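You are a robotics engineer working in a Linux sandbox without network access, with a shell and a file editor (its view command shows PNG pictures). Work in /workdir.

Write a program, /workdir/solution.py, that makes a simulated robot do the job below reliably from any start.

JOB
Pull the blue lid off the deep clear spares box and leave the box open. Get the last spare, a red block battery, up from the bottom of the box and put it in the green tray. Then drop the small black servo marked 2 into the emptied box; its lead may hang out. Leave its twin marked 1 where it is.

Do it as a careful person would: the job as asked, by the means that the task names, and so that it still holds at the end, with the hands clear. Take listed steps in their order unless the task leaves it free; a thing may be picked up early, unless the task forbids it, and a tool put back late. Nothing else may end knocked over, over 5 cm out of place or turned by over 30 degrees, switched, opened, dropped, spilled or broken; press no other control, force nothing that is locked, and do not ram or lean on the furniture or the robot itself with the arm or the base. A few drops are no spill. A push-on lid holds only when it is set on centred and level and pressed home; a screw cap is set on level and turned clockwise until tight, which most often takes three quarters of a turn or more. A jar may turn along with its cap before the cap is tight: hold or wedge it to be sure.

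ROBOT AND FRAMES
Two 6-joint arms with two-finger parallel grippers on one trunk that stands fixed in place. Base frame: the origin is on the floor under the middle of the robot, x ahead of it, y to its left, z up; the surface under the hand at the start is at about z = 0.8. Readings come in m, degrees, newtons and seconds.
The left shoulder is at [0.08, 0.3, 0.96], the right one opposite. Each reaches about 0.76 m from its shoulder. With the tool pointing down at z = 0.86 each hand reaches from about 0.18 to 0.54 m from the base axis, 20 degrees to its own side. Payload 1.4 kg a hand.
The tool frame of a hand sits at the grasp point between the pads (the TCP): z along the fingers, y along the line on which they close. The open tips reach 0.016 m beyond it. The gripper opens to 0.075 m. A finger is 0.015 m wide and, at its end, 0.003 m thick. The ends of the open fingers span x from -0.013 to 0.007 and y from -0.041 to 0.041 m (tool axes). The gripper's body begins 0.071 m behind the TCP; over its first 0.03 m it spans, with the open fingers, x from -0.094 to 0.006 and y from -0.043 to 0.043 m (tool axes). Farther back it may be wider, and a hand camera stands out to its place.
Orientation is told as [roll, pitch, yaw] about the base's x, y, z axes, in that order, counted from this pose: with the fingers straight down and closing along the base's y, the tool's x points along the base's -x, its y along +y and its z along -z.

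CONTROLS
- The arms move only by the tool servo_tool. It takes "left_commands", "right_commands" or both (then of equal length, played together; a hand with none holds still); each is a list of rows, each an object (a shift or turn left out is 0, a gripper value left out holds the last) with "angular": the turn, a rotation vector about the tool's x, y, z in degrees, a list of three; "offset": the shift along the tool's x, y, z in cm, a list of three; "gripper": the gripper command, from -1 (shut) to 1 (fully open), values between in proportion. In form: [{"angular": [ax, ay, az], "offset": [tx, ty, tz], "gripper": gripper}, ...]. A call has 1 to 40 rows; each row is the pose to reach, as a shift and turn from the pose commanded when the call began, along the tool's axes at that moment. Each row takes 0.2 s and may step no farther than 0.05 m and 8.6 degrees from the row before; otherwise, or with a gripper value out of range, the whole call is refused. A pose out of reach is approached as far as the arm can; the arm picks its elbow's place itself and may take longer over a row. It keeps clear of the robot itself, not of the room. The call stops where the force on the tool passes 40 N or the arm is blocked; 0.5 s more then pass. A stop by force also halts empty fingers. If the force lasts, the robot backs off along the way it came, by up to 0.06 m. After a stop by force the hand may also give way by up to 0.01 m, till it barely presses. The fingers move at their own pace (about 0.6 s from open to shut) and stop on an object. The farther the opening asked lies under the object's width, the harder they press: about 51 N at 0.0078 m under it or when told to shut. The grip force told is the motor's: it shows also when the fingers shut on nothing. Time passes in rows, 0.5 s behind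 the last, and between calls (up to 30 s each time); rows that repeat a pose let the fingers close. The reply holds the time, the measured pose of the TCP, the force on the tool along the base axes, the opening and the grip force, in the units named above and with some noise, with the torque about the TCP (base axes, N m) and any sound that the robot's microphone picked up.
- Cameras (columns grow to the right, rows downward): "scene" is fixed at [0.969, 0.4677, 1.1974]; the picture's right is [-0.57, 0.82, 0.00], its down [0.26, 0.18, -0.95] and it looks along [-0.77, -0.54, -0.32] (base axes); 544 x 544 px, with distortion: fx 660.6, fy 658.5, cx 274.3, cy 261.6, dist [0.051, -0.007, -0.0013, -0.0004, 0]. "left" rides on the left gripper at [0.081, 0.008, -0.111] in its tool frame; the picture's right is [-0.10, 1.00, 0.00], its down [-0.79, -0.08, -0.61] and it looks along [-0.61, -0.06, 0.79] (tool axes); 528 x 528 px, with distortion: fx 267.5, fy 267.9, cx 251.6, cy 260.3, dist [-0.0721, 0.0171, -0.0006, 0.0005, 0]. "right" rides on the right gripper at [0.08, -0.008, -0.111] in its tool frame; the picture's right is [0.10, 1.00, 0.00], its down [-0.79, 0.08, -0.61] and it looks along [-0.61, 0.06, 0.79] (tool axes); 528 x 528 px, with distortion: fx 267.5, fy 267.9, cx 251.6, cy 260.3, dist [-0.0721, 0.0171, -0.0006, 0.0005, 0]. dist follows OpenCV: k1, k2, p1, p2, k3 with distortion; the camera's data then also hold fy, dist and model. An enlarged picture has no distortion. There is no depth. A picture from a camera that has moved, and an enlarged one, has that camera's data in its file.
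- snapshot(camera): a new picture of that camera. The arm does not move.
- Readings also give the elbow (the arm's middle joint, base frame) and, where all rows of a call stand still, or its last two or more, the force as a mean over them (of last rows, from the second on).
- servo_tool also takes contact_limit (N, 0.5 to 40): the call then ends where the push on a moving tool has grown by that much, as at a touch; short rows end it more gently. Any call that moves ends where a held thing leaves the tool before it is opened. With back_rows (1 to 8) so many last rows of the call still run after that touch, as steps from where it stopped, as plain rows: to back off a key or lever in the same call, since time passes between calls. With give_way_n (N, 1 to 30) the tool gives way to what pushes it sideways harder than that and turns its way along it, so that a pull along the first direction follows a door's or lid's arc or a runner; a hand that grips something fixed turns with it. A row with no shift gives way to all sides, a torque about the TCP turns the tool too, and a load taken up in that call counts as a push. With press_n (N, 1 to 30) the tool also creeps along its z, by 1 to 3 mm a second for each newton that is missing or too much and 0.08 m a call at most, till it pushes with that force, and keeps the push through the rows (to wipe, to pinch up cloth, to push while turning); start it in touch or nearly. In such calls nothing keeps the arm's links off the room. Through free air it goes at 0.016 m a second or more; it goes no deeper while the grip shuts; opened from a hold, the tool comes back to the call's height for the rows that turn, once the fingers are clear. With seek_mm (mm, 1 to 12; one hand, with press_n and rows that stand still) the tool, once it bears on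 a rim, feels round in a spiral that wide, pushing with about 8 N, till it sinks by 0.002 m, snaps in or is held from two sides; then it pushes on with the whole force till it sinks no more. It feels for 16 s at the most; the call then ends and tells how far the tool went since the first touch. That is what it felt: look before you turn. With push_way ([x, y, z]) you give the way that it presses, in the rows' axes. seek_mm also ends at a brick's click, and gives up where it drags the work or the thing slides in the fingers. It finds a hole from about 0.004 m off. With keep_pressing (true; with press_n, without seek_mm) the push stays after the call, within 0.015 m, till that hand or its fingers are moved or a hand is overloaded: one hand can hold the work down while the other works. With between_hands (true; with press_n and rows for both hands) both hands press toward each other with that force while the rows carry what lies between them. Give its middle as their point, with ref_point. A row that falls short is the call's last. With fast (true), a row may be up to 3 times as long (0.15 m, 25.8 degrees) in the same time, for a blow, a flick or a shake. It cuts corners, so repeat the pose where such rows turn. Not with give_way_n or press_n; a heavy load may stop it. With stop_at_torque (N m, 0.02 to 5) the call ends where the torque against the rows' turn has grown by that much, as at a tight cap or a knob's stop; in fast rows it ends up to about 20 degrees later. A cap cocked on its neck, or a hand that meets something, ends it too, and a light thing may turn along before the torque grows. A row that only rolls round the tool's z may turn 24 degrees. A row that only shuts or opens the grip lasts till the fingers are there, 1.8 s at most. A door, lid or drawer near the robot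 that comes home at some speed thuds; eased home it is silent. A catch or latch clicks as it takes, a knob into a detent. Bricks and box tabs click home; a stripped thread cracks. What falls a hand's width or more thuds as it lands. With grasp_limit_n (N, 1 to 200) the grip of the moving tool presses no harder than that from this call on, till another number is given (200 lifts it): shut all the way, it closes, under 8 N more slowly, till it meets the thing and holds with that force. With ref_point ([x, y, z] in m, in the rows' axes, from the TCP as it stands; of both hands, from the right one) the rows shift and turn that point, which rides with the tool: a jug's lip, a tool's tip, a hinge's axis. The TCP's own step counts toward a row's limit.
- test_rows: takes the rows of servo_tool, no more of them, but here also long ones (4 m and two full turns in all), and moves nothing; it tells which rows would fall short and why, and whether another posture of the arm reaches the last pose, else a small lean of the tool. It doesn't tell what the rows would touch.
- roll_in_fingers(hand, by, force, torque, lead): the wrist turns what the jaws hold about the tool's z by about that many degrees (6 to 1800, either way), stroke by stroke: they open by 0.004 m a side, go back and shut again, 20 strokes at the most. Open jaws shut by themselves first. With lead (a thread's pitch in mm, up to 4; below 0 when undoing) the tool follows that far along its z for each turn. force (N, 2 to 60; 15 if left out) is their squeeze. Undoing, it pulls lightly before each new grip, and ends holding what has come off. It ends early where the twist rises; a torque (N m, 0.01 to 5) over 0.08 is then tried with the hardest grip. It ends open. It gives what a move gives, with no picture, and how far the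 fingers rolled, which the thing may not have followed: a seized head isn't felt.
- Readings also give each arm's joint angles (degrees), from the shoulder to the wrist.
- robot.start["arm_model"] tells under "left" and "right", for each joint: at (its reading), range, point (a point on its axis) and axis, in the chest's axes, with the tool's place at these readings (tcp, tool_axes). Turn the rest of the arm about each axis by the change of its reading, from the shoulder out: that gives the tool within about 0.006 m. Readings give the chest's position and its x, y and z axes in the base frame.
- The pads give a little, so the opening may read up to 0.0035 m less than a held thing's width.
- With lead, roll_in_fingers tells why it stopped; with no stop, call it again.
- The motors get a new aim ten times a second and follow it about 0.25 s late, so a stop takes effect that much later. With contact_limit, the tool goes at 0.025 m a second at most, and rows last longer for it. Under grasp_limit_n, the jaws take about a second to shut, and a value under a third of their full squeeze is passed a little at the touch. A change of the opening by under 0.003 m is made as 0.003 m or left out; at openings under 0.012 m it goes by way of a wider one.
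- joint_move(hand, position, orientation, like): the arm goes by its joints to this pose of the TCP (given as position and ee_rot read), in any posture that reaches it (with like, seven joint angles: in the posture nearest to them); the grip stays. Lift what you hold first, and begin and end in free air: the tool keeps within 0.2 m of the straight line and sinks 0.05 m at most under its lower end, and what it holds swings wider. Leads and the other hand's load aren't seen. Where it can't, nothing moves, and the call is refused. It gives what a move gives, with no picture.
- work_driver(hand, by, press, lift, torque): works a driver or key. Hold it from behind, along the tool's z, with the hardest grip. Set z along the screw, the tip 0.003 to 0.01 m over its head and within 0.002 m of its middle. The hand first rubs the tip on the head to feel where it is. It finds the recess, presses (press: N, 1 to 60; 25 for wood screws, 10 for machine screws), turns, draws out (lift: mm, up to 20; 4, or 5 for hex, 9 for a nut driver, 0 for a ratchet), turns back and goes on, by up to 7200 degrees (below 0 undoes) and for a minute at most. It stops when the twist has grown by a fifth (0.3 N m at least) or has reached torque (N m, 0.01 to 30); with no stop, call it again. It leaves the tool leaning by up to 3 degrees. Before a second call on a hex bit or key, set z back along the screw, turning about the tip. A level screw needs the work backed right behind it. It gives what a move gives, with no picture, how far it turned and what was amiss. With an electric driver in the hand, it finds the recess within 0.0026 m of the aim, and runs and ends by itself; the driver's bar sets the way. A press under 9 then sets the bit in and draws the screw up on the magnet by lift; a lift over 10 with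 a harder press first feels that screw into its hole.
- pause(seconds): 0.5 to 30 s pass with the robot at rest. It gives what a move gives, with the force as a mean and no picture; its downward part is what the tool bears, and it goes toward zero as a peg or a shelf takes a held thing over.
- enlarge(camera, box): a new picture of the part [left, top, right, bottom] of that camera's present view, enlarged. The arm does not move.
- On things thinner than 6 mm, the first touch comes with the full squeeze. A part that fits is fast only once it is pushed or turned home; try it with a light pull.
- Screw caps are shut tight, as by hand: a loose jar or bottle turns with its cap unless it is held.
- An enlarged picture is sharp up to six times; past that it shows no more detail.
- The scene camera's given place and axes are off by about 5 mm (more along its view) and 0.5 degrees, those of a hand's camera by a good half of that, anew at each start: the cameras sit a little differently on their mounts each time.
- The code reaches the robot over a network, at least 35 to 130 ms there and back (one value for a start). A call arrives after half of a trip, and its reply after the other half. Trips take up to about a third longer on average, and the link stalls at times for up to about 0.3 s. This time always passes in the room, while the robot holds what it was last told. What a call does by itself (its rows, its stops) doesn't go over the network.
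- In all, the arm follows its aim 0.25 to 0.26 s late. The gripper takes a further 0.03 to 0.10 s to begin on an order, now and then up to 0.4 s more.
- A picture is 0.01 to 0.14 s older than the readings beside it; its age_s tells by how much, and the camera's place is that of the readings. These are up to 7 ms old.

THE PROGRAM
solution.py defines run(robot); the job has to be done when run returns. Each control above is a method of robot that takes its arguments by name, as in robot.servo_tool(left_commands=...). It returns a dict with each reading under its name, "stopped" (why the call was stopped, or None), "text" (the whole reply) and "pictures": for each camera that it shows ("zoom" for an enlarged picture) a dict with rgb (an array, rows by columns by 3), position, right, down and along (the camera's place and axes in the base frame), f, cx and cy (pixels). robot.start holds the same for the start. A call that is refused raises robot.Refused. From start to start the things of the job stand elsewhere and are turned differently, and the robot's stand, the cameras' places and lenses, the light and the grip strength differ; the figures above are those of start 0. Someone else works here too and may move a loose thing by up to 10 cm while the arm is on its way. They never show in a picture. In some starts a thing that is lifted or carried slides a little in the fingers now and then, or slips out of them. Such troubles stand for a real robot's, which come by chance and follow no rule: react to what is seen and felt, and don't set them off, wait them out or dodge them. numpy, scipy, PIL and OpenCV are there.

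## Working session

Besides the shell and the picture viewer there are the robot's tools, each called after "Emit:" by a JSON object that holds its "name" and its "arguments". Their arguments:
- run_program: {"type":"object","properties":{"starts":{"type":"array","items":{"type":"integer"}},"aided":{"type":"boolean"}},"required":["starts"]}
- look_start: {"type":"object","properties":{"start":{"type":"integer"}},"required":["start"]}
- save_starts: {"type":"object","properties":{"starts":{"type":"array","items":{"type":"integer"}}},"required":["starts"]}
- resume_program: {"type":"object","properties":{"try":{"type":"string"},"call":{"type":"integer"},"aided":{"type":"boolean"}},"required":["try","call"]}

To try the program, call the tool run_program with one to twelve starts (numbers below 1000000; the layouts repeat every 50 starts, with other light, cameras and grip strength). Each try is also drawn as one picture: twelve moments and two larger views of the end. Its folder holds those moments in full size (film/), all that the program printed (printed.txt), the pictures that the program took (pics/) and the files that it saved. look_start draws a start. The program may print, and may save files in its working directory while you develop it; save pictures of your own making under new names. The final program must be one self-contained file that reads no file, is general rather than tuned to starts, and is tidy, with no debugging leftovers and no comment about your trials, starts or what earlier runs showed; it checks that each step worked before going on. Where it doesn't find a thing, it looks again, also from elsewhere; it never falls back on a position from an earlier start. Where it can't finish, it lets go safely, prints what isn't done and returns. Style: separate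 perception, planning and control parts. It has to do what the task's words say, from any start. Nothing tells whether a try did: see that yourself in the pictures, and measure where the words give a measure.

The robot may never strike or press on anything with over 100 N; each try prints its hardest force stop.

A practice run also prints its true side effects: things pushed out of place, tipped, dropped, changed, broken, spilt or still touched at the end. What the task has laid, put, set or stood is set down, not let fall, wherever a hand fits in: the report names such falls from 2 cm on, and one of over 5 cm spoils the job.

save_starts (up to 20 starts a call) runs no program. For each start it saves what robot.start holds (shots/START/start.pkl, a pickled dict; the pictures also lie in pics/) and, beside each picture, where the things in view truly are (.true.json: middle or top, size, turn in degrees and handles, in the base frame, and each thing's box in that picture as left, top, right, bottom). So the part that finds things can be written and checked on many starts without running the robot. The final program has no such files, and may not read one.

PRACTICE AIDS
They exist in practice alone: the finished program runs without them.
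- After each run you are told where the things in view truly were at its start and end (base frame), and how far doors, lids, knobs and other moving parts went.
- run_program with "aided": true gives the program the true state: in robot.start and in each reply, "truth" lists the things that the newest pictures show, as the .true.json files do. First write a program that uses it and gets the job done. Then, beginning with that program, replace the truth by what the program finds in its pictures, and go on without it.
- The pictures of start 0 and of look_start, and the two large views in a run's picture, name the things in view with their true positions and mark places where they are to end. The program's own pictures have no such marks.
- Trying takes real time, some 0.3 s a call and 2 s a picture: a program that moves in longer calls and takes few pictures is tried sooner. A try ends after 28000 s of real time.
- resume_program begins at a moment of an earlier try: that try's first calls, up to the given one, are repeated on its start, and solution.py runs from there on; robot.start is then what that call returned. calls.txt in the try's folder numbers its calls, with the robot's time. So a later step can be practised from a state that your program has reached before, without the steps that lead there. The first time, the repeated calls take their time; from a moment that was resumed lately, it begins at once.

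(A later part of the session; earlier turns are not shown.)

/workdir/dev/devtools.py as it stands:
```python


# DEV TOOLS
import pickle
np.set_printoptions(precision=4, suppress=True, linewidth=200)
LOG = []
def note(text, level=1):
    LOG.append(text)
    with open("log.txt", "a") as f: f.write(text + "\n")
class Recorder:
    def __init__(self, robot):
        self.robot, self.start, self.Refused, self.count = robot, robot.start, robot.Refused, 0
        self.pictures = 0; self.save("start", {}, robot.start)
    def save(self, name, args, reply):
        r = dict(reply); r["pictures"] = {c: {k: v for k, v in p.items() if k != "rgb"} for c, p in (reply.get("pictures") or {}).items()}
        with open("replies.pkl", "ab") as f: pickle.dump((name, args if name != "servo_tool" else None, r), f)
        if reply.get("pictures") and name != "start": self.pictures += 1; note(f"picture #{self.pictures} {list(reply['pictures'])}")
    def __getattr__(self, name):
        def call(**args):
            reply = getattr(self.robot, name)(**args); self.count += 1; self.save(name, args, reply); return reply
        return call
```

```bash
cd /workdir && ls && cat build.sh && wc -l src/*.py && ls runs | tail -15
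```

```text
__pycache__
build.sh
dev
pics
runs
shots
solution.py
src
start0
tmp
#!/bin/bash
# build.sh dev [job file] | final
cd /workdir
if [ "$1" = final ]; then cat src/1_*.py src/2_*.py src/3_*.py src/4_*.py src/5_*.py | grep -v '# DEV' > solution.py
else cat src/1_*.py dev/devtools.py src/2_*.py src/3_*.py src/4_*.py ${2:-src/5_job.py} > solution.py; fi
python3 -m py_compile solution.py && wc -l solution.py
  308 src/1_geometry.py
  710 src/2_perception.py
  340 src/3_planning.py
  252 src/4_control.py
  403 src/5_job.py
 2013 total
044_start1011
044_start1026
044_start1034
044_start1039
044_start48
045_start2000
045_start2001
045_start2003
045_start2004
045_start2005
045_start2006
045_start2007
045_start2009
045_start2012
045_start2013
```

```bash
cd /workdir && cat src/1_geometry.py src/2_perception.py
```

```text
"""Open the spares box, put its battery in the tray and put servo 2 in the box.

The parts, in order: geometry, perception, planning, control, the job.
Lengths are in metres and angles in degrees, in the base frame unless a note says otherwise.
A pose is a pair (position, axes); the place of a thing is (x, y, z, yaw, pitch, roll).
"""
import copy
from contextlib import suppress
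from dataclasses import dataclass, replace
from functools import partial
from itertools import product

import cv2
import numpy as np
from scipy import ndimage
from scipy.optimize import least_squares
from scipy.spatial.transform import Rotation

# ======================================================================================
# Geometry
# ======================================================================================

HANDS = ("left", "right")
OTHER = {"left": "right", "right": "left"}
TABLE = 0.8
UP = np.array([0.0, 0.0, 1.0])
FINGERS_DOWN = np.diag([-1.0, 1.0, -1.0])
FULL_OPENING = 0.075
JOINTS = [0, 1, 3, 4, 5, 6]  # the entries of a joint reading that move


def turn(axis, angle):
    """Rotation matrices about a base axis, for one angle or an array of them."""
    i, j = {"x": (1, 2), "y": (2, 0), "z": (0, 1)}[axis]
    angle = np.radians(angle)
    matrix = np.zeros(np.shape(angle) + (3, 3))
    matrix[..., 3 - i - j, 3 - i - j] = 1
    matrix[..., i, i] = matrix[..., j, j] = np.cos(angle)
    matrix[..., j, i] = np.sin(angle)
    matrix[..., i, j] = -np.sin(angle)
    return matrix


def attitude(heading, tilt, roll=0.0):
    """Tool axes for fingers that lean from straight down toward a heading, then roll."""
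    return turn("z", heading) @ turn("y", -np.asarray(tilt)) @ FINGERS_DOWN @ turn("z", roll)


def rotate(axes, vector):
    return np.einsum("...ij,...j->...i", axes, vector)


def inverse(axes):
    return np.swapaxes(axes, -1, -2)


def rotation_vector(axes):
    return Rotation.from_matrix(axes).as_rotvec(degrees=True)


def from_rotation_vector(vector):
    return Rotation.from_rotvec(vector, degrees=True).as_matrix()


def norm(vectors):
    return np.linalg.norm(vectors, axis=-1)


def bearing(vector):
    return np.degrees(np.arctan2(vector[..., 1], vector[..., 0]))


def wrap(angle, period=360):
    return (angle + period / 2) % period - period / 2


def combinations(*ranges):
    """Every combination of the given values, as one flat array for each range."""
    return [a.ravel() for a in np.meshgrid(*[np.asarray(r, float) for r in ranges], indexing="ij")]


def shifted(pose, shift):
    return pose[0] + shift, pose[1]


def straight_path(start, end, steps):
    """Evenly spaced poses from just after one pose up to another."""
    share = np.arange(1, steps + 1)[:, None] / steps
    swing = rotation_vector(start[1].T @ end[1])
    return start[0] + share * (end[0] - start[0]), start[1] @ from_rotation_vector(share * swing)


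def subdivided(corners, parts):
    """Points along a closed line, so many to each of its sides."""
    share = (np.arange(parts)[:, None] + 0.5) / parts
    sides = np.roll(corners, -1, axis=0) - corners
    return (corners[:, None] + share * sides[:, None]).reshape(-1, corners.shape[1])


def ring(half, radius, z, steps=8):
    """Points round a rectangle with rounded corners."""
    points = []
    for quarter, side in enumerate([(1, 1), (-1, 1), (-1, -1), (1, -1)]):
        angle = np.linspace(0, np.pi / 2, steps) + quarter * np.pi / 2
        centre = (np.asarray(half) - radius) * side
        points.append(centre + radius * np.c_[np.cos(angle), np.sin(angle)])
    return np.c_[np.vstack(points), np.full(4 * steps, z)]


@dataclass(frozen=True)
class Shape:
    """A block or an open vessel with rounded corners, its long side along its own x."""

    half: tuple  # half length and half width at the top
    radius: float
    height: float
    taper: float = 0.0  # how much the half sizes shrink toward the bottom
    bevel: float = 0.0  # radius of the top edge
    wall: float = 0.0  # wall thickness of a vessel; none for a block
    floor: float = 0.0

    def hull(self):
        half = np.array(self.half)
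        rings = [ring(half - self.taper, self.radius, 0.0)]
        for angle in np.radians([0, 30, 60, 90] if self.bevel else [0]):
            inset = self.bevel * (1 - np.cos(angle))
            z = self.height - self.bevel * (1 - np.sin(angle))
            rings.append(ring(half - inset, self.radius - inset, z))
        return np.vstack(rings)

    def skin(self):
        """Points all round the bottom and the top edge."""
        edge = subdivided(ring(self.half, self.radius, 0.0, 3), 3)
        return np.vstack([edge, edge + self.height * UP])

    def face(self):
        """Points all over the top."""
        edge = subdivided(ring(self.half, self.radius, self.height, 3), 3)
        return np.vstack([edge * [share, share, 1] for share in np.linspace(0, 1, 6)])

    def beside(self, points):
        """Signed distance of points from the side wall, seen from above."""
        depth = np.clip(1 - points[..., 2] / self.height, 0, 1)
        over = np.abs(points[..., :2]) - self.half + self.radius + self.taper * depth[..., None]
        return norm(np.maximum(over, 0)) + np.minimum(over.max(-1), 0) - self.radius

    def distance(self, points):
        side, above = self.beside(points), points[..., 2] - self.height
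        gap = np.abs(side + self.wall / 2) - self.wall / 2 if self.wall else side
        gap = np.where((gap > 0) & (above > 0), np.hypot(gap, above), np.maximum(gap, above))
        return np.where(side < 0, np.minimum(gap, points[..., 2] - self.floor), gap)


class Body:
    """A shape at a place."""

    def __init__(self, shape, place):
        self.shape, self.place = shape, np.array(place, float)
        self.position, self.yaw = self.place[:3], self.place[3]
        self.axes = turn("z", place[3]) @ turn("y", place[4]) @ turn("x", place[5])
        self.middle = self.to_base([0, 0, shape.height / 2])

    def upright(self):
        """The body set level, with its middle and its lowest point where they are."""
        lowest = self.to_base(self.shape.skin())[:, 2].min()
        return Body(self.shape, [*self.middle[:2], max(lowest, TABLE), self.yaw, 0, 0])

    def to_base(self, points):
        return self.position + np.asarray(points, float) @ self.axes.T

    def to_own(self, points):
        return (np.asarray(points, float) - self.position) @ self.axes

    def pose_to_base(self, pose):
        return self.to_base(pose[0]), self.axes @ pose[1]

    def pose_to_own(self, pose):
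        return self.to_own(pose[0]), self.axes.T @ pose[1]

    def beside(self, points):
        return self.shape.beside(self.to_own(points))

    def distance(self, points):
        return self.shape.distance(self.to_own(points))


BOX = Shape((0.081, 0.045), 0.026, 0.061, taper=0.008, wall=0.005, floor=0.004)
LID = Shape((0.085, 0.049), 0.030, 0.017, bevel=0.003)
LID_SEAT = 0.051  # height of the lid's lower edge on the shut box
LID_RECESS = 0.010  # height of the lid's sunken middle over its lower edge
LID_RIM = (0.079, 0.043)  # half length and half width of the raised rim round that middle
TRAY = Shape((0.075, 0.050), 0.008, 0.0215, taper=0.002, wall=0.006, floor=0.003)
BATTERY_SHAPES = [Shape((0.013, 0.0088), 0.002, 0.046),  # upright, flat and on edge
                  Shape((0.023, 0.013), 0.001, 0.0175), Shape((0.023, 0.0088), 0.001, 0.026)]
SERVO = Shape((0.0113, 0.012), 0.001, 0.012)  # x runs along its label, toward the teal end
SERVO_CASES = [Shape((0.013, 0.0113), 0.003, 0.012),  # its rough bulk: flat, on edge and on end
               Shape((0.013, 0.006), 0.003, 0.0225), Shape((0.0113, 0.006), 0.003, 0.026)]
ROBOT_BAR = Body(Shape((0.15, 0.4), 0.001, 0.11), (0, 0, TABLE, 0, 0, 0))

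PAD = np.array([0.0, 0.0, 0.006])  # the middle between the ends of the pads, in tool axes
FINGERTIP = np.array([0.005, 0.0, 0.014])  # between the corners that reach lowest
CAMERA_HOUSING = np.array([0.087, 0.008, -0.122])  # of the left hand; the right one mirrors it


def finger_points(opening):
    """Points on the outside of both fingers, in tool axes."""
    points = []
    for z in (0.016, 0.008, 0.0, -0.012, -0.024, -0.036, -0.05):
        front = -0.005 - 0.93 * (0.016 - z)
        thickness = np.interp(z, (-0.05, -0.012, 0.016), (0.027, 0.0075, 0.0028))
        for x, share in ((0.007, 0), (0.007, 1), (front / 2, 0.8), (front, 0), (front, 0.5)):
            points += [(x, side * (opening / 2 + share * thickness), z) for side in (-1, 1)]
    return np.array(points)


def camera_points(hand):
    centre = CAMERA_HOUSING * [1, 1 if hand == "left" else -1, 1]
    corners = np.array(combinations(*[(-0.011, 0, 0.011)] * 3)).T @ turn("y", -37.6).T
    stalk = np.linspace([0.0, 0.0, -0.12], centre, 5)
    return np.vstack([centre + corners, stalk])


def hand_points(hand, opening):
    """Points on the outside of a whole hand up to its wrist, in tool axes."""
    body = np.array(combinations((-0.097, -0.045, 0.007), (-0.045, 0, 0.045), (-0.052, -0.09))).T
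    wrist = np.array(combinations((-0.08, -0.01), (-0.035, 0.035), (-0.14, -0.2))).T
    return np.vstack([finger_points(opening), body, wrist, camera_points(hand)])


def carried(pose, points):
    """Points given in tool axes, in the base frame, for one pose or an array of poses."""
    return np.asarray(pose[0])[..., None, :] + points @ inverse(pose[1])


class Kinematics:
    """One arm: a turret, three pitch joints in one plane, and a two-joint wrist."""

    def __init__(self, start, hand):
        model = start["arm_model"][hand]
        at = np.array(model["at"], float)[JOINTS]
        point = np.array(model["point"], float)[JOINTS] + start["chest position"]
        roll_axis = np.array(model["axis"][6], float)
        tcp = np.array(model["tcp"], float) + start["chest position"]
        axes = Rotation.from_matrix(np.array(model["tool_axes"]).T).as_matrix()
        cross = point[5] + roll_axis * ((point[4] - point[5]) @ roll_axis)
        self.side = 1 if hand == "left" else -1  # the right arm's joints mirror the left's
        self.limits = np.array(model["range"], float)[JOINTS]
        self.base = point[0] * [1, 1, 0]
        self.cross = axes.T @ (cross - tcp)  # where the wrist's two axes meet, in tool axes
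        plane = ((np.vstack([point[1:4], cross]) - self.base) @ turn("z", -self.side * at[0]))[:, [2, 0]]
        links = np.diff(plane, axis=0)
        self.shoulder, self.lengths = plane[0], norm(links)
        self.zero = wrap(bearing(links) - np.cumsum(at[1:4]))
        self.straight_elbow = self.zero[0] - self.zero[1]

    def forward(self, joints):
        joints = np.asarray(joints, float)
        pitch = np.cumsum(joints[..., 1:4], axis=-1)
        slope = np.radians(pitch + self.zero)
        height = self.shoulder[0] + np.cos(slope) @ self.lengths
        reach = self.shoulder[1] + np.sin(slope) @ self.lengths
        turret = turn("z", -self.side * joints[..., 0])
        wrist = turn("x", self.side * (joints[..., 4] - 90)) @ turn("z", self.side * joints[..., 5])
        axes = turret @ turn("y", pitch[..., 2] - 180) @ wrist @ FINGERS_DOWN
        cross = self.base + rotate(turret, np.stack([reach, 0 * reach, height], axis=-1))
        return cross - axes @ self.cross, axes

    def solve(self, pose):
        """Joint angles with the elbow up; out of reach, the elbow reads straighter than straight."""
        position, axes = pose
        cross = position + axes @ self.cross - self.base
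        heading = bearing(cross)
        wrist = turn("z", -heading) @ axes @ FINGERS_DOWN
        pitch = 180 + np.degrees(np.arctan2(wrist[..., 0, 2], wrist[..., 2, 2]))
        sway = -np.degrees(np.arcsin(np.clip(wrist[..., 1, 2], -1, 1)))
        roll = np.degrees(np.arctan2(wrist[..., 1, 0], wrist[..., 1, 1]))
        upper, fore, last = self.lengths
        slope = np.radians(pitch + self.zero[2])
        rise = cross[..., 2] - self.shoulder[0] - last * np.cos(slope)
        reach = norm(cross[..., :2]) - self.shoulder[1] - last * np.sin(slope)
        cosine = (rise ** 2 + reach ** 2 - upper ** 2 - fore ** 2) / (2 * upper * fore)
        bend = np.arccos(np.clip(cosine, -1, 1))
        lean = np.arctan2(reach, rise) - np.arctan2(fore * np.sin(bend), upper + fore * np.cos(bend))
        shoulder = np.degrees(lean) - self.zero[0]
        elbow = np.degrees(bend - np.sqrt(2 * np.maximum(cosine - 1, 0))) + self.straight_elbow
        return np.stack([-self.side * heading, wrap(shoulder), elbow, wrap(pitch - shoulder - elbow),
                         90 + self.side * sway, self.side * roll], axis=-1)

    def reach(self, pose, bend):
        """Like solve, but stops short of a pose where the elbow would keep less than so much bend."""
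        position, axes = pose
        step = rotate(turn("z", bearing(position - self.base)), [0.001, 0, 0])
        for _ in range(100):
            joints = self.solve((position, axes))
            short = joints[..., 2:3] < self.straight_elbow + bend
            if not short.any():
                break
            position = position - step * short
        return joints

    def fit(self, joints, pose):
        """The joint angles that agree best with a joint reading and a finer pose reading."""
        positions, axes = self.forward(joints + np.vstack([np.zeros(6), 0.01 * np.eye(6)]))
        miss = np.c_[(positions - pose[0]) / 0.0001, rotation_vector(axes @ pose[1].T) / 0.15]
        slopes = np.vstack([(miss[1:] - miss[0]).T / 0.01, np.eye(6) / 0.15])
        return joints - np.linalg.lstsq(slopes, np.r_[miss[0], np.zeros(6)], rcond=None)[0]




# ======================================================================================
# Perception
# ======================================================================================

WOOD = np.array([163.0, 148.0, 125.0])  # the table's colour in a balanced picture
HAND_FOCUS = 267.0  # misfits are told in pixels of a hand camera
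SAG = np.array([0, 3, -4, 4, 0, 0])  # the pitch joints' reading errors go together like this
READING_ERRORS = np.diag(np.square([1, 1, 1.2, 1.2, 2, 4])) + np.outer(SAG, SAG)
JOINT_SLACK = np.full(6, 0.25)  # what a joint's reading error changes from posture to posture
STEADY, MOVED, MISSED = "steady", "moved", "missed"


class Belief:
    """A joint Gaussian estimate of named groups of unknowns."""

    def __init__(self):
        self.mean, self.covariance, self.index = np.zeros(0), np.zeros((0, 0)), {}

    def __getitem__(self, name):
        return self.mean[self.index[name]]

    def spread(self, name):
        return np.sqrt(np.diag(self.covariance)[self.index[name]])

    def reset(self, name, mean, covariance):
        if name not in self.index:
            self.index[name] = len(self.mean) + np.arange(len(mean))
            self.mean = np.pad(self.mean, (0, len(mean)))
            self.covariance = np.pad(self.covariance, (0, len(mean)))
        i = self.index[name]
        self.mean[i] = mean
< truncated lines 342-728 >
..., []
    white = line[:, :1] < NUMBER_FIELD - LABEL_HALF[0]
    for pixels in teal_patches(view):
        to_pixels, scores = read_label(green, pixels)
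        note(f"label {pixels.mean(0).round()} {scores[1]:.2f} {scores[2]:.2f}")  # DEV
        rival = max(score for other, score in scores.items() if other != number)
        if scores[number] < max(0.65, rival + 0.15):
            continue
        guess = to_pixels(line), to_pixels(line + 0.0012 * outward_normals(line)) - to_pixels(line)
        edge = np.where(white, *[steepest_fall(image, *guess)[0] for image in (blue, green + blue - 2 * red)])
        start, end = view.on_level(to_pixels(np.array([[0, 0], [0.01, 0]])), TABLE + SERVO.height)
        if view.holds(edge, 4).all():
            outlines.append(Outline(edge, bearing(end - start)))
    return outlines


def case_patches(view):
    """Black patches about as big as a servo's case, each with its spot on the table."""
    hue, sat, value = view.colours()
    dark = 0.55 * np.median(np.r_[value[wooden(hue, sat, value)], WOOD[0]])
    case = ((value < dark) & (sat < 0.4)) | teal(hue, sat, value)
    metre = view.focus[0] / (1.15 * (view.pose[0][2] - TABLE))
    for operation, radius in ((cv2.MORPH_CLOSE, 0.0018), (cv2.MORPH_OPEN, 0.0035)):
        case = cv2.morphologyEx(np.uint8(case), operation, disc(radius * metre))
    found = []
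    for patch in patches(case, 40):
        pixels = np.argwhere(patch)[:, ::-1]
        spots = view.on_level(pixels, TABLE + 0.01)
        sides = cv2.minAreaRect(np.float32(spots[:, :2]))[1]
        if 0.01 < min(sides) and 0.017 < max(sides) < 0.055 and view.holds(pixels).all():
            found.append((filled(patch), spots.mean(axis=0)))
    return found


def servo_spots(view):
    labels = [view.on_level(pixels, TABLE + SERVO.height).mean(axis=0) for pixels in teal_patches(view)]
    return labels + [spot for _, spot in case_patches(view)]


class Posture:
    """A way in which a thing may rest, with the points whose outline shows in pictures."""

    def __init__(self, shape, rise=0.0, rise_spread=0.0003, lean_spread=0.1, marks=None, roughness=1.0):
        self.shape, self.base, self.roughness = shape, TABLE + rise, roughness
        self.marks = shape.hull() if marks is None else marks
        self.spread = np.array([0.05, 0.05, rise_spread, 40, lean_spread, lean_spread])
        self.askew = lean_spread > 1


LID_SHUT = Posture(LID, LID_SEAT)
LID_LYING = Posture(LID)
LID_ASKEW = Posture(LID, 0.035, 0.025, 20.0)
BOX_STANDING = Posture(BOX, marks=BOX_RIM, roughness=1.5)
BATTERY_RESTING = [Posture(shape, 0.003, 0.0015) for shape in BATTERY_SHAPES]
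BATTERY_ASKEW = [Posture(shape, 0.01, 0.007, 12.0) for shape in BATTERY_SHAPES[1:]]
SERVO_LYING = Posture(SERVO, marks=LABEL)
SERVO_ASKEW = Posture(SERVO, 0.004, 0.008, 20.0, LABEL)
SERVO_TUMBLED = [Posture(shape, 0.001, 0.002, roughness=3.0) for shape in SERVO_CASES]


@dataclass
class Fit:
    """A thing fitted to an outline, and the belief that follows from it."""

    posture: Posture
    belief: Belief
    misfit: float  # in pixels
    surprise: float  # how many variances the belief had to move
    share: float  # of the way round the thing, along which the outline agrees

    def cost(self):
        return 30 * self.misfit + self.surprise + 5 * self.posture.askew - 20 * self.share

    def bears_out(self):
        """Whether it is good enough to keep a known place."""
        return self.misfit < 0.75 and self.surprise < 45 and self.share > 0.2

    def convinces(self):
        """Whether it is good enough to give a new place; part of an outline fits wrong places too."""
        return self.bears_out() and self.share > (0.55 if self.surprise < 6 else 0.7)


class World:
    """What is known of the things on the table and of the errors in the robot's readings."""

    OUTLINES = {"lid": lid_outlines, "tray": tray_outlines, "box": box_outlines, "battery": battery_outlines,
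                "servo": partial(label_outlines, number=2), "twin": partial(label_outlines, number=1)}
    CLUES = {"battery": red_spots, "servo": servo_spots}
    POSTURES = {"lid": [LID_SHUT], "tray": [Posture(TRAY)], "box": [BOX_STANDING], "battery": BATTERY_RESTING,
                "servo": [SERVO_LYING, SERVO_ASKEW], "twin": [SERVO_LYING]}
    POSTURES_ONCE_HANDLED = {"lid": [LID_LYING, LID_ASKEW], "battery": BATTERY_ASKEW}

    def __init__(self, start, kinematics):
        pictures = start["pictures"]
        self.kinematics = kinematics
        self.gains = {camera: white_balance(picture) for camera, picture in pictures.items()}
        self.seats = {hand: camera_seat(pictures[hand], hand) for hand in kinematics}
        self.known, self.handled, self.hints = {}, set(), {}
        self.looked_from, self.wide_views = {}, []
        self.belief = Belief()
        self.belief.reset("scene", np.zeros(6), np.diag(np.square([0.005] * 3 + [0.5] * 3)))
        self.start_over()

    def start_over(self):
        """Gives up all that has been concluded from the pictures."""
        self.known.clear()
        for hand in self.kinematics:
            self.belief.reset(hand, np.zeros(6), READING_ERRORS)
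            self.belief.reset(hand + " slack", np.zeros(6), np.diag(JOINT_SLACK ** 2))

    def offsets(self, hand):
        """What has to be added to an arm's joint readings."""
        return self.belief[hand] + self.belief[hand + " slack"]

    def body(self, name):
        body = Body(self.known[name].shape, self.belief[name])
        return body.upright() if self.known[name].askew and name != "lid" else body

    def bodies(self, *left_out):
        return [self.body(name) for name in self.known if name not in left_out]

    def whereabouts(self, name):
        """Where a thing is believed to be or was last let go of, if anywhere."""
        return self.body(name).middle if name in self.known else self.hints.get(name)

    def lose(self, name, spot):
        """Gives up the place of a thing that has been handled; it is to be looked for below a spot."""
        self.known.pop(name, None)
        self.handled.add(name)
        self.hints[name] = np.array([*spot[:2], TABLE + 0.02])

    def expect(self, name, posture, place):
        """Believes a thing to be about where it has been left."""
        self.known[name] = posture
        spread = np.minimum(posture.spread, [0.008, 0.008, 1, 5, 90, 90])
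        self.belief.reset(name, [*place[:2], posture.base, place[3], 0, 0], np.diag(spread ** 2))

    def touched(self, name):
        """Allows for a thing having been pushed; a small one may even have rolled over."""
        self.belief.loosen(name, [0.006, 0.006, 0, 4, 0, 0])
        if name in self.CLUES:
            self.lose(name, self.body(name).middle)

    def scene_view(self, picture):
        position, axes = told_pose(picture)

        def place_camera(error):
            return position + error[:3], from_rotation_vector(error[3:]) @ axes

        return View(picture, self.gains["scene"], ["scene"], place_camera).aim(self.belief)

    def hand_view(self, picture, hand, joints):
        """The view of a picture taken at these joint readings."""
        way = norm(joints - self.looked_from.get(hand, joints))
        keep = np.exp(-way / 60) * (0.9 if way > 0.1 else 1)
        self.belief.loosen(hand + " slack", JOINT_SLACK * np.sqrt(1 - keep ** 2), keep)
        self.looked_from[hand] = joints

        def place_camera(offsets, slack):
            position, axes = self.kinematics[hand].forward(joints + offsets + slack)
            return position + axes @ self.seats[hand][0], axes @ self.seats[hand][1]

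        return View(picture, self.gains[hand], [hand, hand + " slack"], place_camera).aim(self.belief)

    def close_ups(self, view, name):
        """The parts of a picture worth enlarging for a small thing, the likeliest first."""
        spots = self.CLUES[name](view.aim(self.belief))
        hint = self.whereabouts(name)
        if hint is not None:
            spots = [hint] + sorted(spots, key=lambda spot: norm(spot - hint))
        taken = []
        for spot in spots:
            pixel = view.project(spot)
            if view.holds(pixel) and all(norm(spot - other) > 0.015 for other in taken) and len(taken) < 5:
                taken.append(spot)
                half = np.clip(0.05 * HAND_FOCUS / norm(spot - view.pose[0]), 44, 130)
                middle = np.clip(pixel, half, view.size - half)
                yield [*middle - half, *middle + half]

    def sight(self, view, name):
        """Looks for a thing in a view, and tells whether it is where it was believed to be."""
        postures = self.POSTURES[name]
        if name in self.handled:
            postures = postures + self.POSTURES_ONCE_HANDLED.get(name, [])
        outcome = self._match(view, name, self.OUTLINES[name](view.aim(self.belief)), postures)
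        if outcome == MISSED and name == "servo" and self._servo_may_hide_its_label():
            outcome = self._match(view, name, self._stray_cases(view), SERVO_TUMBLED)
        return outcome

    def glimpse(self, view, name):
        """Takes from a far or chance view no more than a hint of where to look for a thing."""
        fits = self._fresh_fits(view, name, self.OUTLINES[name](view), self.POSTURES[name])
        if fits:
            best = min(fits, key=Fit.cost)
            self.hints[name] = Body(best.posture.shape, best.belief[name]).middle

    def _servo_may_hide_its_label(self):
        return "servo" in self.handled and self.known.get("servo") in [None, *SERVO_TUMBLED]

    def _stray_cases(self, view):
        """Outlines of black cases near the spot where the servo was lost, where there was none before."""
        clutter, vessels, strays = Clutter(self), [self.body("tray"), self.body("box")], []
        for patch, spot in case_patches(view):
            away = norm(spot - self.hints["servo"])
            free = clutter.beside(spot[None]) > 0.008 or any(vessel.beside(spot) < 0 for vessel in vessels)
            if away < (0.12 if free else 0.025):
                strays.append(patch)
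        return patch_outlines(view, strays, (0, -1, 0))

    def _match(self, view, name, outlines, postures):
        fits = []
        if self.known.get(name) in postures:
            fits = [self._fit(view, name, self.known[name], copy.deepcopy(self.belief), outline)
                    for outline in outlines]
        steady = [fit for fit in fits if fit.bears_out()]
        fits = steady or self._fresh_fits(view, name, outlines, postures)
        if not fits:
            return MISSED
        best = min(fits, key=Fit.cost)
        if name in self.known and norm(best.belief[name][:3] - self.belief[name][:3]) > 0.012: note(f"SHIFT {name} {self.belief[name].round(3)} -> {best.belief[name].round(3)}")  # DEV
        note(f"adopt {name} {view.unknowns[0]} {bool(steady)} misfit={best.misfit:.2f} surprise={best.surprise:.1f} share={best.share:.2f} h={best.posture.shape.height} {best.belief[name].round(4)}")  # DEV
        self.known[name], self.belief = best.posture, best.belief
        return STEADY if steady else MOVED

    def _fresh_fits(self, view, name, outlines, postures):
        fits = [self._fit(view, name, posture, belief, outline)
                for outline in outlines for posture in postures
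                for belief in self._guesses(view, name, posture, outline)]
        for fit in fits: fit.bears_out() and not fit.convinces() and note(f"weak {name} misfit={fit.misfit:.2f} surprise={fit.surprise:.1f} share={fit.share:.2f} {fit.belief[name].round(4)}")  # DEV
        return [fit for fit in fits if fit.convinces()]

    def _guesses(self, view, name, posture, outline):
        """Beliefs that put a thing roughly where an outline is; the clear box is easily imagined afar."""
        spots = view.on_level(outline.pixels, posture.base + posture.marks[:, 2].mean())
        middle, sides, yaw = cv2.minAreaRect(np.float32(spots[:, :2]))
        length, _, height = np.ptp(posture.marks, axis=0)
        if name == "box" and (outline.faint or norm(middle - self.belief[name][:2]) > 0.15):
            return
        if 0.5 * length < max(sides) < 1.5 * length + 2.5 * height:
            ways = yaw + np.arange(0, 180, 45) if outline.yaw is None else np.array([outline.yaw])
            if name in self.known and posture.marks is not LABEL:
                ways = self.body(name).yaw + wrap(ways - self.body(name).yaw, 180)
            for way in ways:
                belief = copy.deepcopy(self.belief)
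                belief.reset(name, [*middle, posture.base, way, 0, 0], np.diag(posture.spread ** 2))
                yield belief

    @staticmethod
    def _fit(view, name, posture, belief, outline):
        points, names = view.unbend(outline.pixels), view.unknowns + [name]
        scale = HAND_FOCUS / posture.roughness

        def silhouette(*values):
            marks = Body(posture.shape, values[-1]).to_base(posture.marks)
            return pinhole(view.place_camera(*values[:-1]), marks)

        misses, surprise = belief.update(names, lambda *at: outside_hull(silhouette(*at), points) * scale)
        middle = silhouette(*[belief[group] for group in names]).mean(axis=0)
        share = len(np.unique(bearing(points[np.abs(misses) < 1] - middle) // 22.5)) / 16
        if name in World.POSTURES and (np.percentile(np.abs(misses), 60) >= 0.75 or surprise >= 45) and np.percentile(np.abs(misses), 60) < 1.5: note(f"poor {name} misfit={np.percentile(np.abs(misses), 60):.2f} surprise={surprise:.1f} share={share:.2f} h={posture.shape.height}")  # DEV
        return Fit(posture, belief, np.percentile(np.abs(misses), 60), surprise, share)


class Clutter:
    """Where low things may lie: where no view shows bare table, or several show the same small blot."""

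    GRID, HEIGHT = Grid((0.1, -0.65), 0.004, (190, 325)), 0.016

    def __init__(self, world):
        shown = np.array([self._shown_bare(view.aim(world.belief)) for view in world.wide_views])
        things = ~shown.any(axis=0) | (sum(map(self._blots, shown)) > 1)
        things = np.any([ndimage.binary_opening(things, np.ones(pair)) for pair in ((1, 2), (2, 1))], axis=0)
        outside = ndimage.distance_transform_edt(np.pad(~things, 1))[1:-1, 1:-1]
        self.room = (outside - ndimage.distance_transform_edt(things)) * self.GRID.cell

    def _shown_bare(self, view):
        spots = self.GRID.spots(TABLE)
        pixels, rays = view.project(spots), spots - view.pose[0]
        steep = -rays[..., 2] > 0.35 * norm(rays)
        return steep & view.holds(pixels) & (sample(np.float32(wooden(*view.colours())), pixels) > 0.9)

    @staticmethod
    def _blots(bare):
        parts, _ = ndimage.label(~bare, np.ones((3, 3)))
        return ~bare & (np.bincount(parts.ravel())[parts] < 40)

    def beside(self, points):
        return self.GRID.read(self.room, points)

    def distance(self, points):
        return np.maximum(self.beside(points), points[..., 2] - TABLE - self.HEIGHT)
```

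```bash
cd /workdir && sed -n 30,425p src/2_perception.py
```

```text
            self.mean = np.pad(self.mean, (0, len(mean)))
            self.covariance = np.pad(self.covariance, (0, len(mean)))
        i = self.index[name]
        self.mean[i] = mean
        self.covariance[i, :] = self.covariance[:, i] = 0
        self.covariance[np.ix_(i, i)] = covariance

    def loosen(self, name, spread, keep=1.0):
        i = self.index[name]
        self.mean[i] *= keep
        self.covariance[i, :] *= keep
        self.covariance[:, i] *= keep
        self.covariance[i, i] += np.square(spread)

    def update(self, names, residuals):
        """Takes in residuals in pixels, a function of the named groups; outliers weigh little.

        Returns the residuals that remain and how many variances the estimate had to move.
        """
        i = np.concatenate([self.index[name] for name in names])
        cuts = np.cumsum([len(self.index[name]) for name in names])[:-1]
        prior = self.covariance[np.ix_(i, i)] + 1e-14 * np.eye(len(i))
        root, unit, shift = np.linalg.cholesky(prior), np.eye(len(i)), np.zeros(len(i))

        def misses(at):
            return residuals(*np.split(self.mean[i] + root @ at, cuts))

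        for scale in (30, 8, 3, 1.2, 0.8, 0.8, 0.8):
            miss = misses(shift)
            slopes = np.array([misses(shift + 1e-3 * step) - miss for step in unit]).T / 1e-3
            weight = min(1, 14 / len(miss)) * 5 / scale / (1 + (miss / scale) ** 2)
            information = slopes.T @ (slopes * weight[:, None]) + unit
            shift = shift - np.linalg.solve(information, slopes.T @ (weight * miss) + shift)
        miss, gain = misses(shift), self.covariance[:, i] @ np.linalg.inv(prior)
        self.mean = self.mean + gain @ root @ shift
        self.covariance += gain @ (root @ np.linalg.inv(information) @ root.T - prior) @ gain.T
        return miss, float(shift @ shift)


def sample(image, pixels):
    return ndimage.map_coordinates(image, [pixels[..., 1], pixels[..., 0]], order=1, mode="nearest")


class Grid:
    """Square cells over the table."""

    def __init__(self, corner, cell, counts):
        self.corner, self.cell, self.counts = np.array(corner), cell, counts

    def spots(self, z):
        return np.insert(np.moveaxis(np.indices(self.counts), 0, -1) * self.cell + self.corner, 2, z, axis=-1)

    def read(self, values, points):
        return sample(values.T, (points[..., :2] - self.corner) / self.cell)


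def pinhole(pose, points):
    """Where points lie on the unit image plane of a camera."""
    seen = (np.asarray(points, float) - pose[0]) @ pose[1]
    return seen[..., :2] / np.maximum(seen[..., 2:], 0.005)


def outside_hull(corners, points):
    """Signed distance of flat points from the convex hull of some corners."""
    hull = corners[cv2.convexHull(corners.astype(np.float32), returnPoints=False).ravel()]
    sides = np.roll(hull, -1, axis=0) - hull
    normals = sides[:, ::-1] * [1, -1] / np.maximum(norm(sides), 1e-12)[:, None]
    return (points @ normals.T - np.sum(hull * normals, axis=1)).max(axis=1)


class View:
    """A picture, its lens, and its camera's pose as a function of some unknowns."""

    def __init__(self, picture, gains, unknowns, place_camera):
        self.raw, self.gains = picture["rgb"], gains
        self.size = np.array(self.raw.shape[1::-1])
        self.focus = np.array([picture["f"], picture.get("fy", picture["f"])])
        self.centre = np.array([picture["cx"], picture["cy"]])
        self.bend = np.zeros(5) if picture.get("dist") is None else np.array(picture["dist"], float)
        self.unknowns, self.place_camera = unknowns, place_camera
        self.pose = None

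    @property
    def rgb(self):
        return np.clip(self.raw * np.float32(self.gains), 0, 255)

    def aim(self, belief):
        self.pose = self.place_camera(*[belief[name] for name in self.unknowns])
        return self

    def project(self, points, pose=None):
        x, y = np.moveaxis(np.clip(pinhole(pose or self.pose, points), -2, 2), -1, 0)
        k1, k2, p1, p2, _ = self.bend
        r2 = x * x + y * y
        radial = 1 + k1 * r2 + k2 * r2 * r2
        bent = np.stack([x * radial + 2 * p1 * x * y + p2 * (r2 + 2 * x * x),
                         y * radial + p1 * (r2 + 2 * y * y) + 2 * p2 * x * y], axis=-1)
        return bent * self.focus + self.centre

    def unbend(self, pixels):
        flat = ((np.asarray(pixels, float) - self.centre) / self.focus).reshape(-1, 1, 2)
        return cv2.undistortPointsIter(flat, np.eye(3), self.bend, None, None, (3, 20, 1e-9))[:, 0]

    def on_level(self, pixels, z):
        """Where the rays through some pixels meet a level plane."""
        rays = np.insert(self.unbend(pixels), 2, 1, axis=1) @ self.pose[1].T
        return self.pose[0] + rays * (z - self.pose[0][2]) / np.minimum(rays[:, 2:], -0.02)

    def holds(self, pixels, border=1):
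        return np.all((pixels >= border) & (pixels <= self.size - 1 - border), axis=-1)

    def smooth(self, sigma=0.8):
        return cv2.GaussianBlur(self.rgb, (0, 0), sigma)

    def colours(self):
        """Hue in degrees, saturation from 0 to 1 and value from 0 to 255."""
        return np.moveaxis(cv2.cvtColor(self.smooth(), cv2.COLOR_RGB2HSV), -1, 0)


def told_pose(picture):
    axes = np.array([picture["right"], picture["down"], picture["along"]], float).T
    return np.array(picture["position"], float), Rotation.from_matrix(axes).as_matrix()


def white_balance(picture):
    """Gains that give the table its usual colour in this camera."""
    view = View(picture, 1.0, [], None)
    table = np.array(combinations(np.arange(0.33, 0.62, 0.01), np.arange(-0.5, 0.5, 0.01), [TABLE])).T
    pixels = view.project(table, told_pose(picture))
    column, row = pixels[view.holds(pixels)].round().astype(int).T
    colours = view.smooth(1.5)[row, column]
    red = colours[:, 0]
    brown = (red > 0.45 * np.percentile(red, 75)) & (red > 0.9 * colours.max(axis=1))
    return WOOD / np.median(colours[brown], axis=0) if brown.sum() > 100 else np.ones(3)


def camera_seat(picture, hand):
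    """A hand camera's pose in tool axes, corrected by where it sees the open fingertips."""
    side = 1 if hand == "left" else -1
    along, right = np.array([-0.6091, -0.0596 * side, 0.7908]), np.array([-0.0975 * side, 0.9952, 0])
    axes = Rotation.from_matrix(np.c_[right, np.cross(along, right), along]).as_matrix()
    position = np.array([0.080, 0.0077 * side, -0.1118])
    view = View(picture, 1.0, [], None)
    brightness = cv2.GaussianBlur(np.log(view.rgb.max(axis=2) + 15), (0, 0), 0.7)
    slope = [cv2.Sobel(brightness, cv2.CV_32F, *order) / 8 for order in ((1, 0), (0, 1))]
    profile = np.array([[0.007, 0.0075, -0.014], [0.007, 0.0028, 0.013], [0.007, 0, 0.013],
                        [-0.0035, 0, 0.013], [-0.0345, 0, -0.014]]) + [0, FULL_OPENING / 2, 0]
    fingers = {sign: profile * [1, sign, 1] for sign in (-1, 1)}
    tips = np.array([finger[2] for finger in fingers.values()])
    for span, step in ((20, 1.0), (2, 0.2), (0.6, 0.1)):
        shifts = np.array(combinations(*[np.arange(-span, span + step / 2, step)] * 2)).T
        seen = []
        for sign, finger in fingers.items():
            corners, score = view.project(finger, (position, axes)), 0
            for a, b in zip(corners[:-1], corners[1:]):
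                count = int(np.ceil(norm(b - a)))
                pixels = a + (b - a) * (np.arange(count)[:, None] + 0.5) / count + shifts[:, None]
                outward = sign * (b - a)[::-1] * [-1, 1] / count
                rise = sum(sample(part, pixels) * share for part, share in zip(slope, outward))
                score = score + np.tanh(rise / 0.3).sum(axis=1)
            seen.append(corners[2] + shifts[np.argmax(score)])
        position = least_squares(lambda at: (view.project(tips, (at, axes)) - seen).ravel(),
                                 position, x_scale=0.001).x
    return position, axes


def patches(mask, least):
    """The connected parts of a mask with at least so many pixels, the largest first."""
    _, labels, stats, _ = cv2.connectedComponentsWithStats(mask.astype(np.uint8))
    order = 1 + np.argsort(-stats[1:, cv2.CC_STAT_AREA])
    return [labels == i for i in order if stats[i, cv2.CC_STAT_AREA] >= least]


def steepest_fall(strength, pixels, outward):
    """Where an image falls off within one outward step either way of each pixel, and by how much."""
    steps = np.linspace(-1, 1, 17)
    profile = sample(strength, pixels[:, None] + steps[:, None] * outward[:, None])
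    fall = np.maximum(-np.diff(profile), 0) ** 3
    shift = fall @ (steps[1:] + steps[:-1]) / 2 / np.maximum(fall.sum(axis=1), 1e-12)
    return pixels + shift[:, None] * outward, profile[:, :8].max(axis=1) - profile[:, -1]


def outward_normals(line):
    """Unit normals of a closed flat line, away from its inside."""
    along = np.roll(line, -1, axis=0) - np.roll(line, 1, axis=0)
    normals = along[:, ::-1] * [1, -1] / np.maximum(norm(along), 1e-12)[:, None]
    return normals * np.sign(np.sum(normals * (line - line.mean(axis=0))))


def edge_near(view, body, line, reach, strength):
    """Like steepest_fall, for a level line in a body's frame and a reach in metres."""
    pixels = view.project(body.to_base(line))
    outside = line + reach * np.insert(outward_normals(line[:, :2]), 2, 0, axis=1)
    return steepest_fall(strength, pixels, view.project(body.to_base(outside)) - pixels)


@dataclass
class Outline:
    pixels: np.ndarray
    yaw: float = None  # which way the thing points, where its looks tell that
    faint: bool = False  # good enough to bear out a known place, but not to give a new one


def wooden(hue, sat, value):
    return (hue > 24) & (hue < 52) & (sat > 0.11) & (sat < 0.45) & (value > 55)


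def teal(hue, sat, value):
    return (hue > 160) & (hue < 204) & (sat > 0.17) & (value > 35)


def despeckled(mask):
    return cv2.morphologyEx(np.uint8(mask), cv2.MORPH_OPEN, np.ones((3, 3))) > 0


def filled(patch):
    """The convex hull of a patch."""
    patch = np.uint8(patch)
    return cv2.fillConvexPoly(patch, cv2.convexHull(cv2.findNonZero(patch)), 1) > 0


def disc(radius):
    return cv2.getStructuringElement(cv2.MORPH_ELLIPSE, (2 * int(radius) + 1,) * 2)


def hue_patches(view, low, high):
    """The largest patches of a hue, with the streaks of glare on them."""
    hue, sat, value = view.colours()
    mask = despeckled((hue > low) & (hue < high) & (sat > 0.28) & (value > 18))
    between = cv2.morphologyEx(np.uint8(mask), cv2.MORPH_CLOSE, disc(20)) > 0
    return patches(mask | (between & (value > 130) & (sat <= 0.28) & ~wooden(hue, sat, value)), 1500)[:3]


def contour(patch):
    """A smooth closed line round a patch."""
    lines, _ = cv2.findContours(np.uint8(patch), cv2.RETR_EXTERNAL, cv2.CHAIN_APPROX_NONE)
    return ndimage.gaussian_filter1d(max(lines, key=len)[:, 0].astype(float), 2.0, axis=0, mode="wrap")


def patch_outlines(view, found, channels):
    """Outlines of convex things that stand out in a mix of channels, as far as nothing hides them."""
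    _, sat, value = view.colours()
    strength, hand = view.rgb @ np.float32(channels), np.float32((value < 80) & (sat < 0.24))
    outlines = []
    for line in map(contour, found):
        line, outward = line[::3], 4 * outward_normals(line)[::3]
        convex = outside_hull(line, line) > -6
        free = convex & view.holds(line + outward) & (sample(hand, line + outward) < 0.5)
        if free.sum() >= 15:
            outlines.append(Outline(steepest_fall(strength, line, outward)[0][free]))
    return outlines


def lid_outlines(view):
    return patch_outlines(view, hue_patches(view, 200, 240), (-1, 0, 1))


def tray_outlines(view):
    return patch_outlines(view, hue_patches(view, 100, 176), (-1, 1, 0))


def without_strands(patch):
    """The stout part of a patch with its holes filled, without any wires that touch it."""
    depth = ndimage.distance_transform_edt(ndimage.binary_fill_holes(patch))
    core = patches(depth > 0.4 * depth.max(), 1)[0]
    return patch & (ndimage.distance_transform_edt(~core) < 0.6 * depth.max())


def battery_outlines(view):
    """Convex outlines round red patches, both alone and with the paler red that shows through the box."""
    red, green, blue = np.moveaxis(np.log(view.smooth(1.2) + 8), -1, 0)
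    redness = red - green - 0.45 * (green - blue)
    reddish, hulls = despeckled(redness > 0.11), []
    for patch in patches(despeckled(redness > 0.3), 120)[:4]:
        if not any(hull[patch].any() for hull in hulls):
            patch = ndimage.binary_propagation(patch, mask=reddish)
            near = ndimage.distance_transform_edt(~patch) < 0.3 * np.sqrt(patch.sum())
            whole = filled(ndimage.binary_propagation(near & reddish, mask=reddish))
            alone = filled(without_strands(patch))
            hulls += [whole, alone] if alone.sum() < 0.95 * whole.sum() else [whole]
    return patch_outlines(view, hulls, (1, -1, 0))


def red_spots(view):
    return [view.on_level(outline.pixels, TABLE + 0.02).mean(axis=0) for outline in battery_outlines(view)]


BOX_RIM = ring(BOX.half, BOX.radius, BOX.height - 0.002)


def likeliest_rim(view, rim, paleness, plain):
    """The place on the table where the box's rim best matches a fall in paleness, and how well."""
    grid, reach = Grid((0.15, -0.55), 0.002, (300, 550)), 48
    pixels = view.project(grid.spots(TABLE + rim[0, 2]))
    usable = ndimage.binary_erosion(view.holds(pixels) & (sample(plain, pixels) > 0.99), iterations=2)
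    slope = np.stack(np.gradient(cv2.GaussianBlur(sample(paleness, pixels), (0, 0), 1.0)), axis=-1)
    slope = np.float32(slope / np.hypot(norm(slope), 0.012)[..., None] * usable[..., None])
    matches = []
    for yaw in range(0, 180, 4):
        line = (rim @ turn("z", yaw).T)[:, :2]
        cells = np.round(line / grid.cell + reach).astype(int)
        template = np.zeros((2 * reach + 1, 2 * reach + 1, 2), np.float32)
        np.add.at(template, tuple(cells.T), -outward_normals(line) / len(line))
        scores = cv2.matchTemplate(slope, template, cv2.TM_CCORR)
        middle = np.array(np.unravel_index(np.argmax(scores), scores.shape)) + reach
        matches.append(([*grid.corner + grid.cell * middle, TABLE, yaw, 0, 0], scores.max()))
    return max(matches, key=lambda match: match[1])


def box_outlines(view):
    """The rim of the clear box, inside which the table looks paler than around it."""
    red, green, blue = np.moveaxis(view.smooth(0.7) + 8, -1, 0)
    paleness = np.log(blue / red)
    plain = np.float32((paleness < 0.15) & (paleness > -0.7) & (green < 1.15 * red) & (green > 55))
    rim = subdivided(ring(BOX.half, BOX.radius, BOX_RIM[0, 2], 2), 12)
    rim[:, :2] -= outward_normals(rim[:, :2]) * BOX.beside(rim)[:, None]
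    place, score = likeliest_rim(view, rim, paleness, plain)
    note(f"box score {score:.2f}")  # DEV
    if score < 0.33:
        return []
    edge, fall = edge_near(view, Body(BOX, place), rim, 0.005, paleness)
    sure = view.holds(edge, 4) & (fall > 0.04) & (sample(cv2.erode(plain, np.ones((7, 7))), edge) > 0.99)
    return [Outline(edge[sure], place[3], faint=score < 0.5)] if sure.sum() >= 15 else []


# A servo's label in the servo's frame; its first part is a white field with the number.
LABEL_HALF, LABEL_MIDDLE, NUMBER_FIELD = (0.0109, 0.0049), np.array([0.0003, 0.0015, SERVO.height]), 0.008
LABEL = ring(LABEL_HALF, 0.0, 0.0, 1) + LABEL_MIDDLE
NUMBER_STROKES = {  # in millimetres from the middle of the field
    1: [[(-2.0, 2.1), (0.25, 3.1), (0.25, -3.0)], [(-2.0, -3.1), (2.1, -3.1)]],
    2: [[(-1.9, 1.6), (-1.5, 2.6), (-0.1, 3.05), (1.3, 2.6), (1.7, 1.45), (1.2, 0.3), (-0.7, -1.3),
         (-2.0, -3.0), (2.2, -3.0)]],
}


def teal_patches(view):
    """The pixels of each patch that may be the teal part of a label."""
    mask = cv2.morphologyEx(np.uint8(teal(*view.colours())), cv2.MORPH_CLOSE, np.ones((3, 3)))
    found = []
    for patch in patches(mask, 8)[:20]:
        pixels = np.argwhere(patch)[:, ::-1]
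        middle, sides, _ = cv2.minAreaRect(np.float32(view.on_level(pixels, TABLE + SERVO.height)[:, :2]))
        if 0.003 < min(sides) and 0.007 < max(sides) < 0.03 and middle[0] < 0.9:
            found.append(pixels)
    return found


def parallelogram(pixels):
    """The middle and the two half sides of the smallest parallelogram round some pixels."""
    corners = cv2.convexHull(np.float32(pixels))[:, 0]
    normals = turn("z", np.arange(0, 180, 1.0))[:, :2, 0]
    low, high = (normals @ corners.T).min(axis=1) - 0.3, (normals @ corners.T).max(axis=1) + 0.3
    sine = np.abs(normals @ (normals[:, ::-1] * [1, -1]).T)
    pair = list(np.unravel_index(np.argmin(np.outer(high - low, high - low) / (sine + 1e-9)), sine.shape))
    frame = np.linalg.inv(normals[pair])
    return frame @ (high + low)[pair] / 2, (frame * (high - low)[pair] / 2).T


def read_number(image, to_pixels):
    """How well the white field of a label matches each number."""
    down, right = np.indices((57, 47)) - np.array([28, 23])[:, None, None]
    field = np.stack([right, -down], axis=-1) * 0.0002 + [NUMBER_FIELD / 2 - LABEL_HALF[0], 0]
    field, scores = sample(image, to_pixels(field)), {}
    for number, strokes in NUMBER_STROKES.items():
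        drawing = np.full((43, 33), 255, np.uint8)
        lines = [np.int32(np.round(np.array(stroke) * [5, -5] + [16, 21])) for stroke in strokes]
        cv2.polylines(drawing, lines, False, 0, 6)
        template = cv2.GaussianBlur(np.float32(drawing), (0, 0), 1.5)
        scores[number] = float(cv2.matchTemplate(field, template, cv2.TM_CCOEFF_NORMED).max())
    return scores


def label_to_pixels(middle, sides, points):
    """Where points of a label lie in a picture, given the middle and the half sides of its teal part."""
    teal_middle = np.array([NUMBER_FIELD / 2, 0])
    return middle + (points - teal_middle) / (LABEL_HALF - teal_middle) @ np.array(sides)


def read_label(image, pixels):
    """Of the four ways in which a label can lie on a teal patch, the one that reads best, with its scores."""
    middle, (first, second) = parallelogram(pixels)
    second = second * -np.sign(np.linalg.det([first, second]))
    ways = [partial(label_to_pixels, middle, sides)
            for sides in ([first, second], [second, -first], [-first, -second], [-second, first])]
    return max([(way, read_number(image, way)) for way in ways], key=lambda read: max(read[1].values()))


def label_outlines(view, number):
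    """The outline of the servo label that bears a number."""
    red, green, blue = np.moveaxis(view.smooth(1.0), -1, 0)
    line, outlines = subdivided(LABEL - LABEL_MIDDLE, 14)[:, :2], []
    white = line[:, :1] < NUMBER_FIELD - LABEL_HALF[0]
    for pixels in teal_patches(view):
        to_pixels, scores = read_label(green, pixels)
        note(f"label {pixels.mean(0).round()} {scores[1]:.2f} {scores[2]:.2f}")  # DEV
        rival = max(score for other, score in scores.items() if other != number)
```

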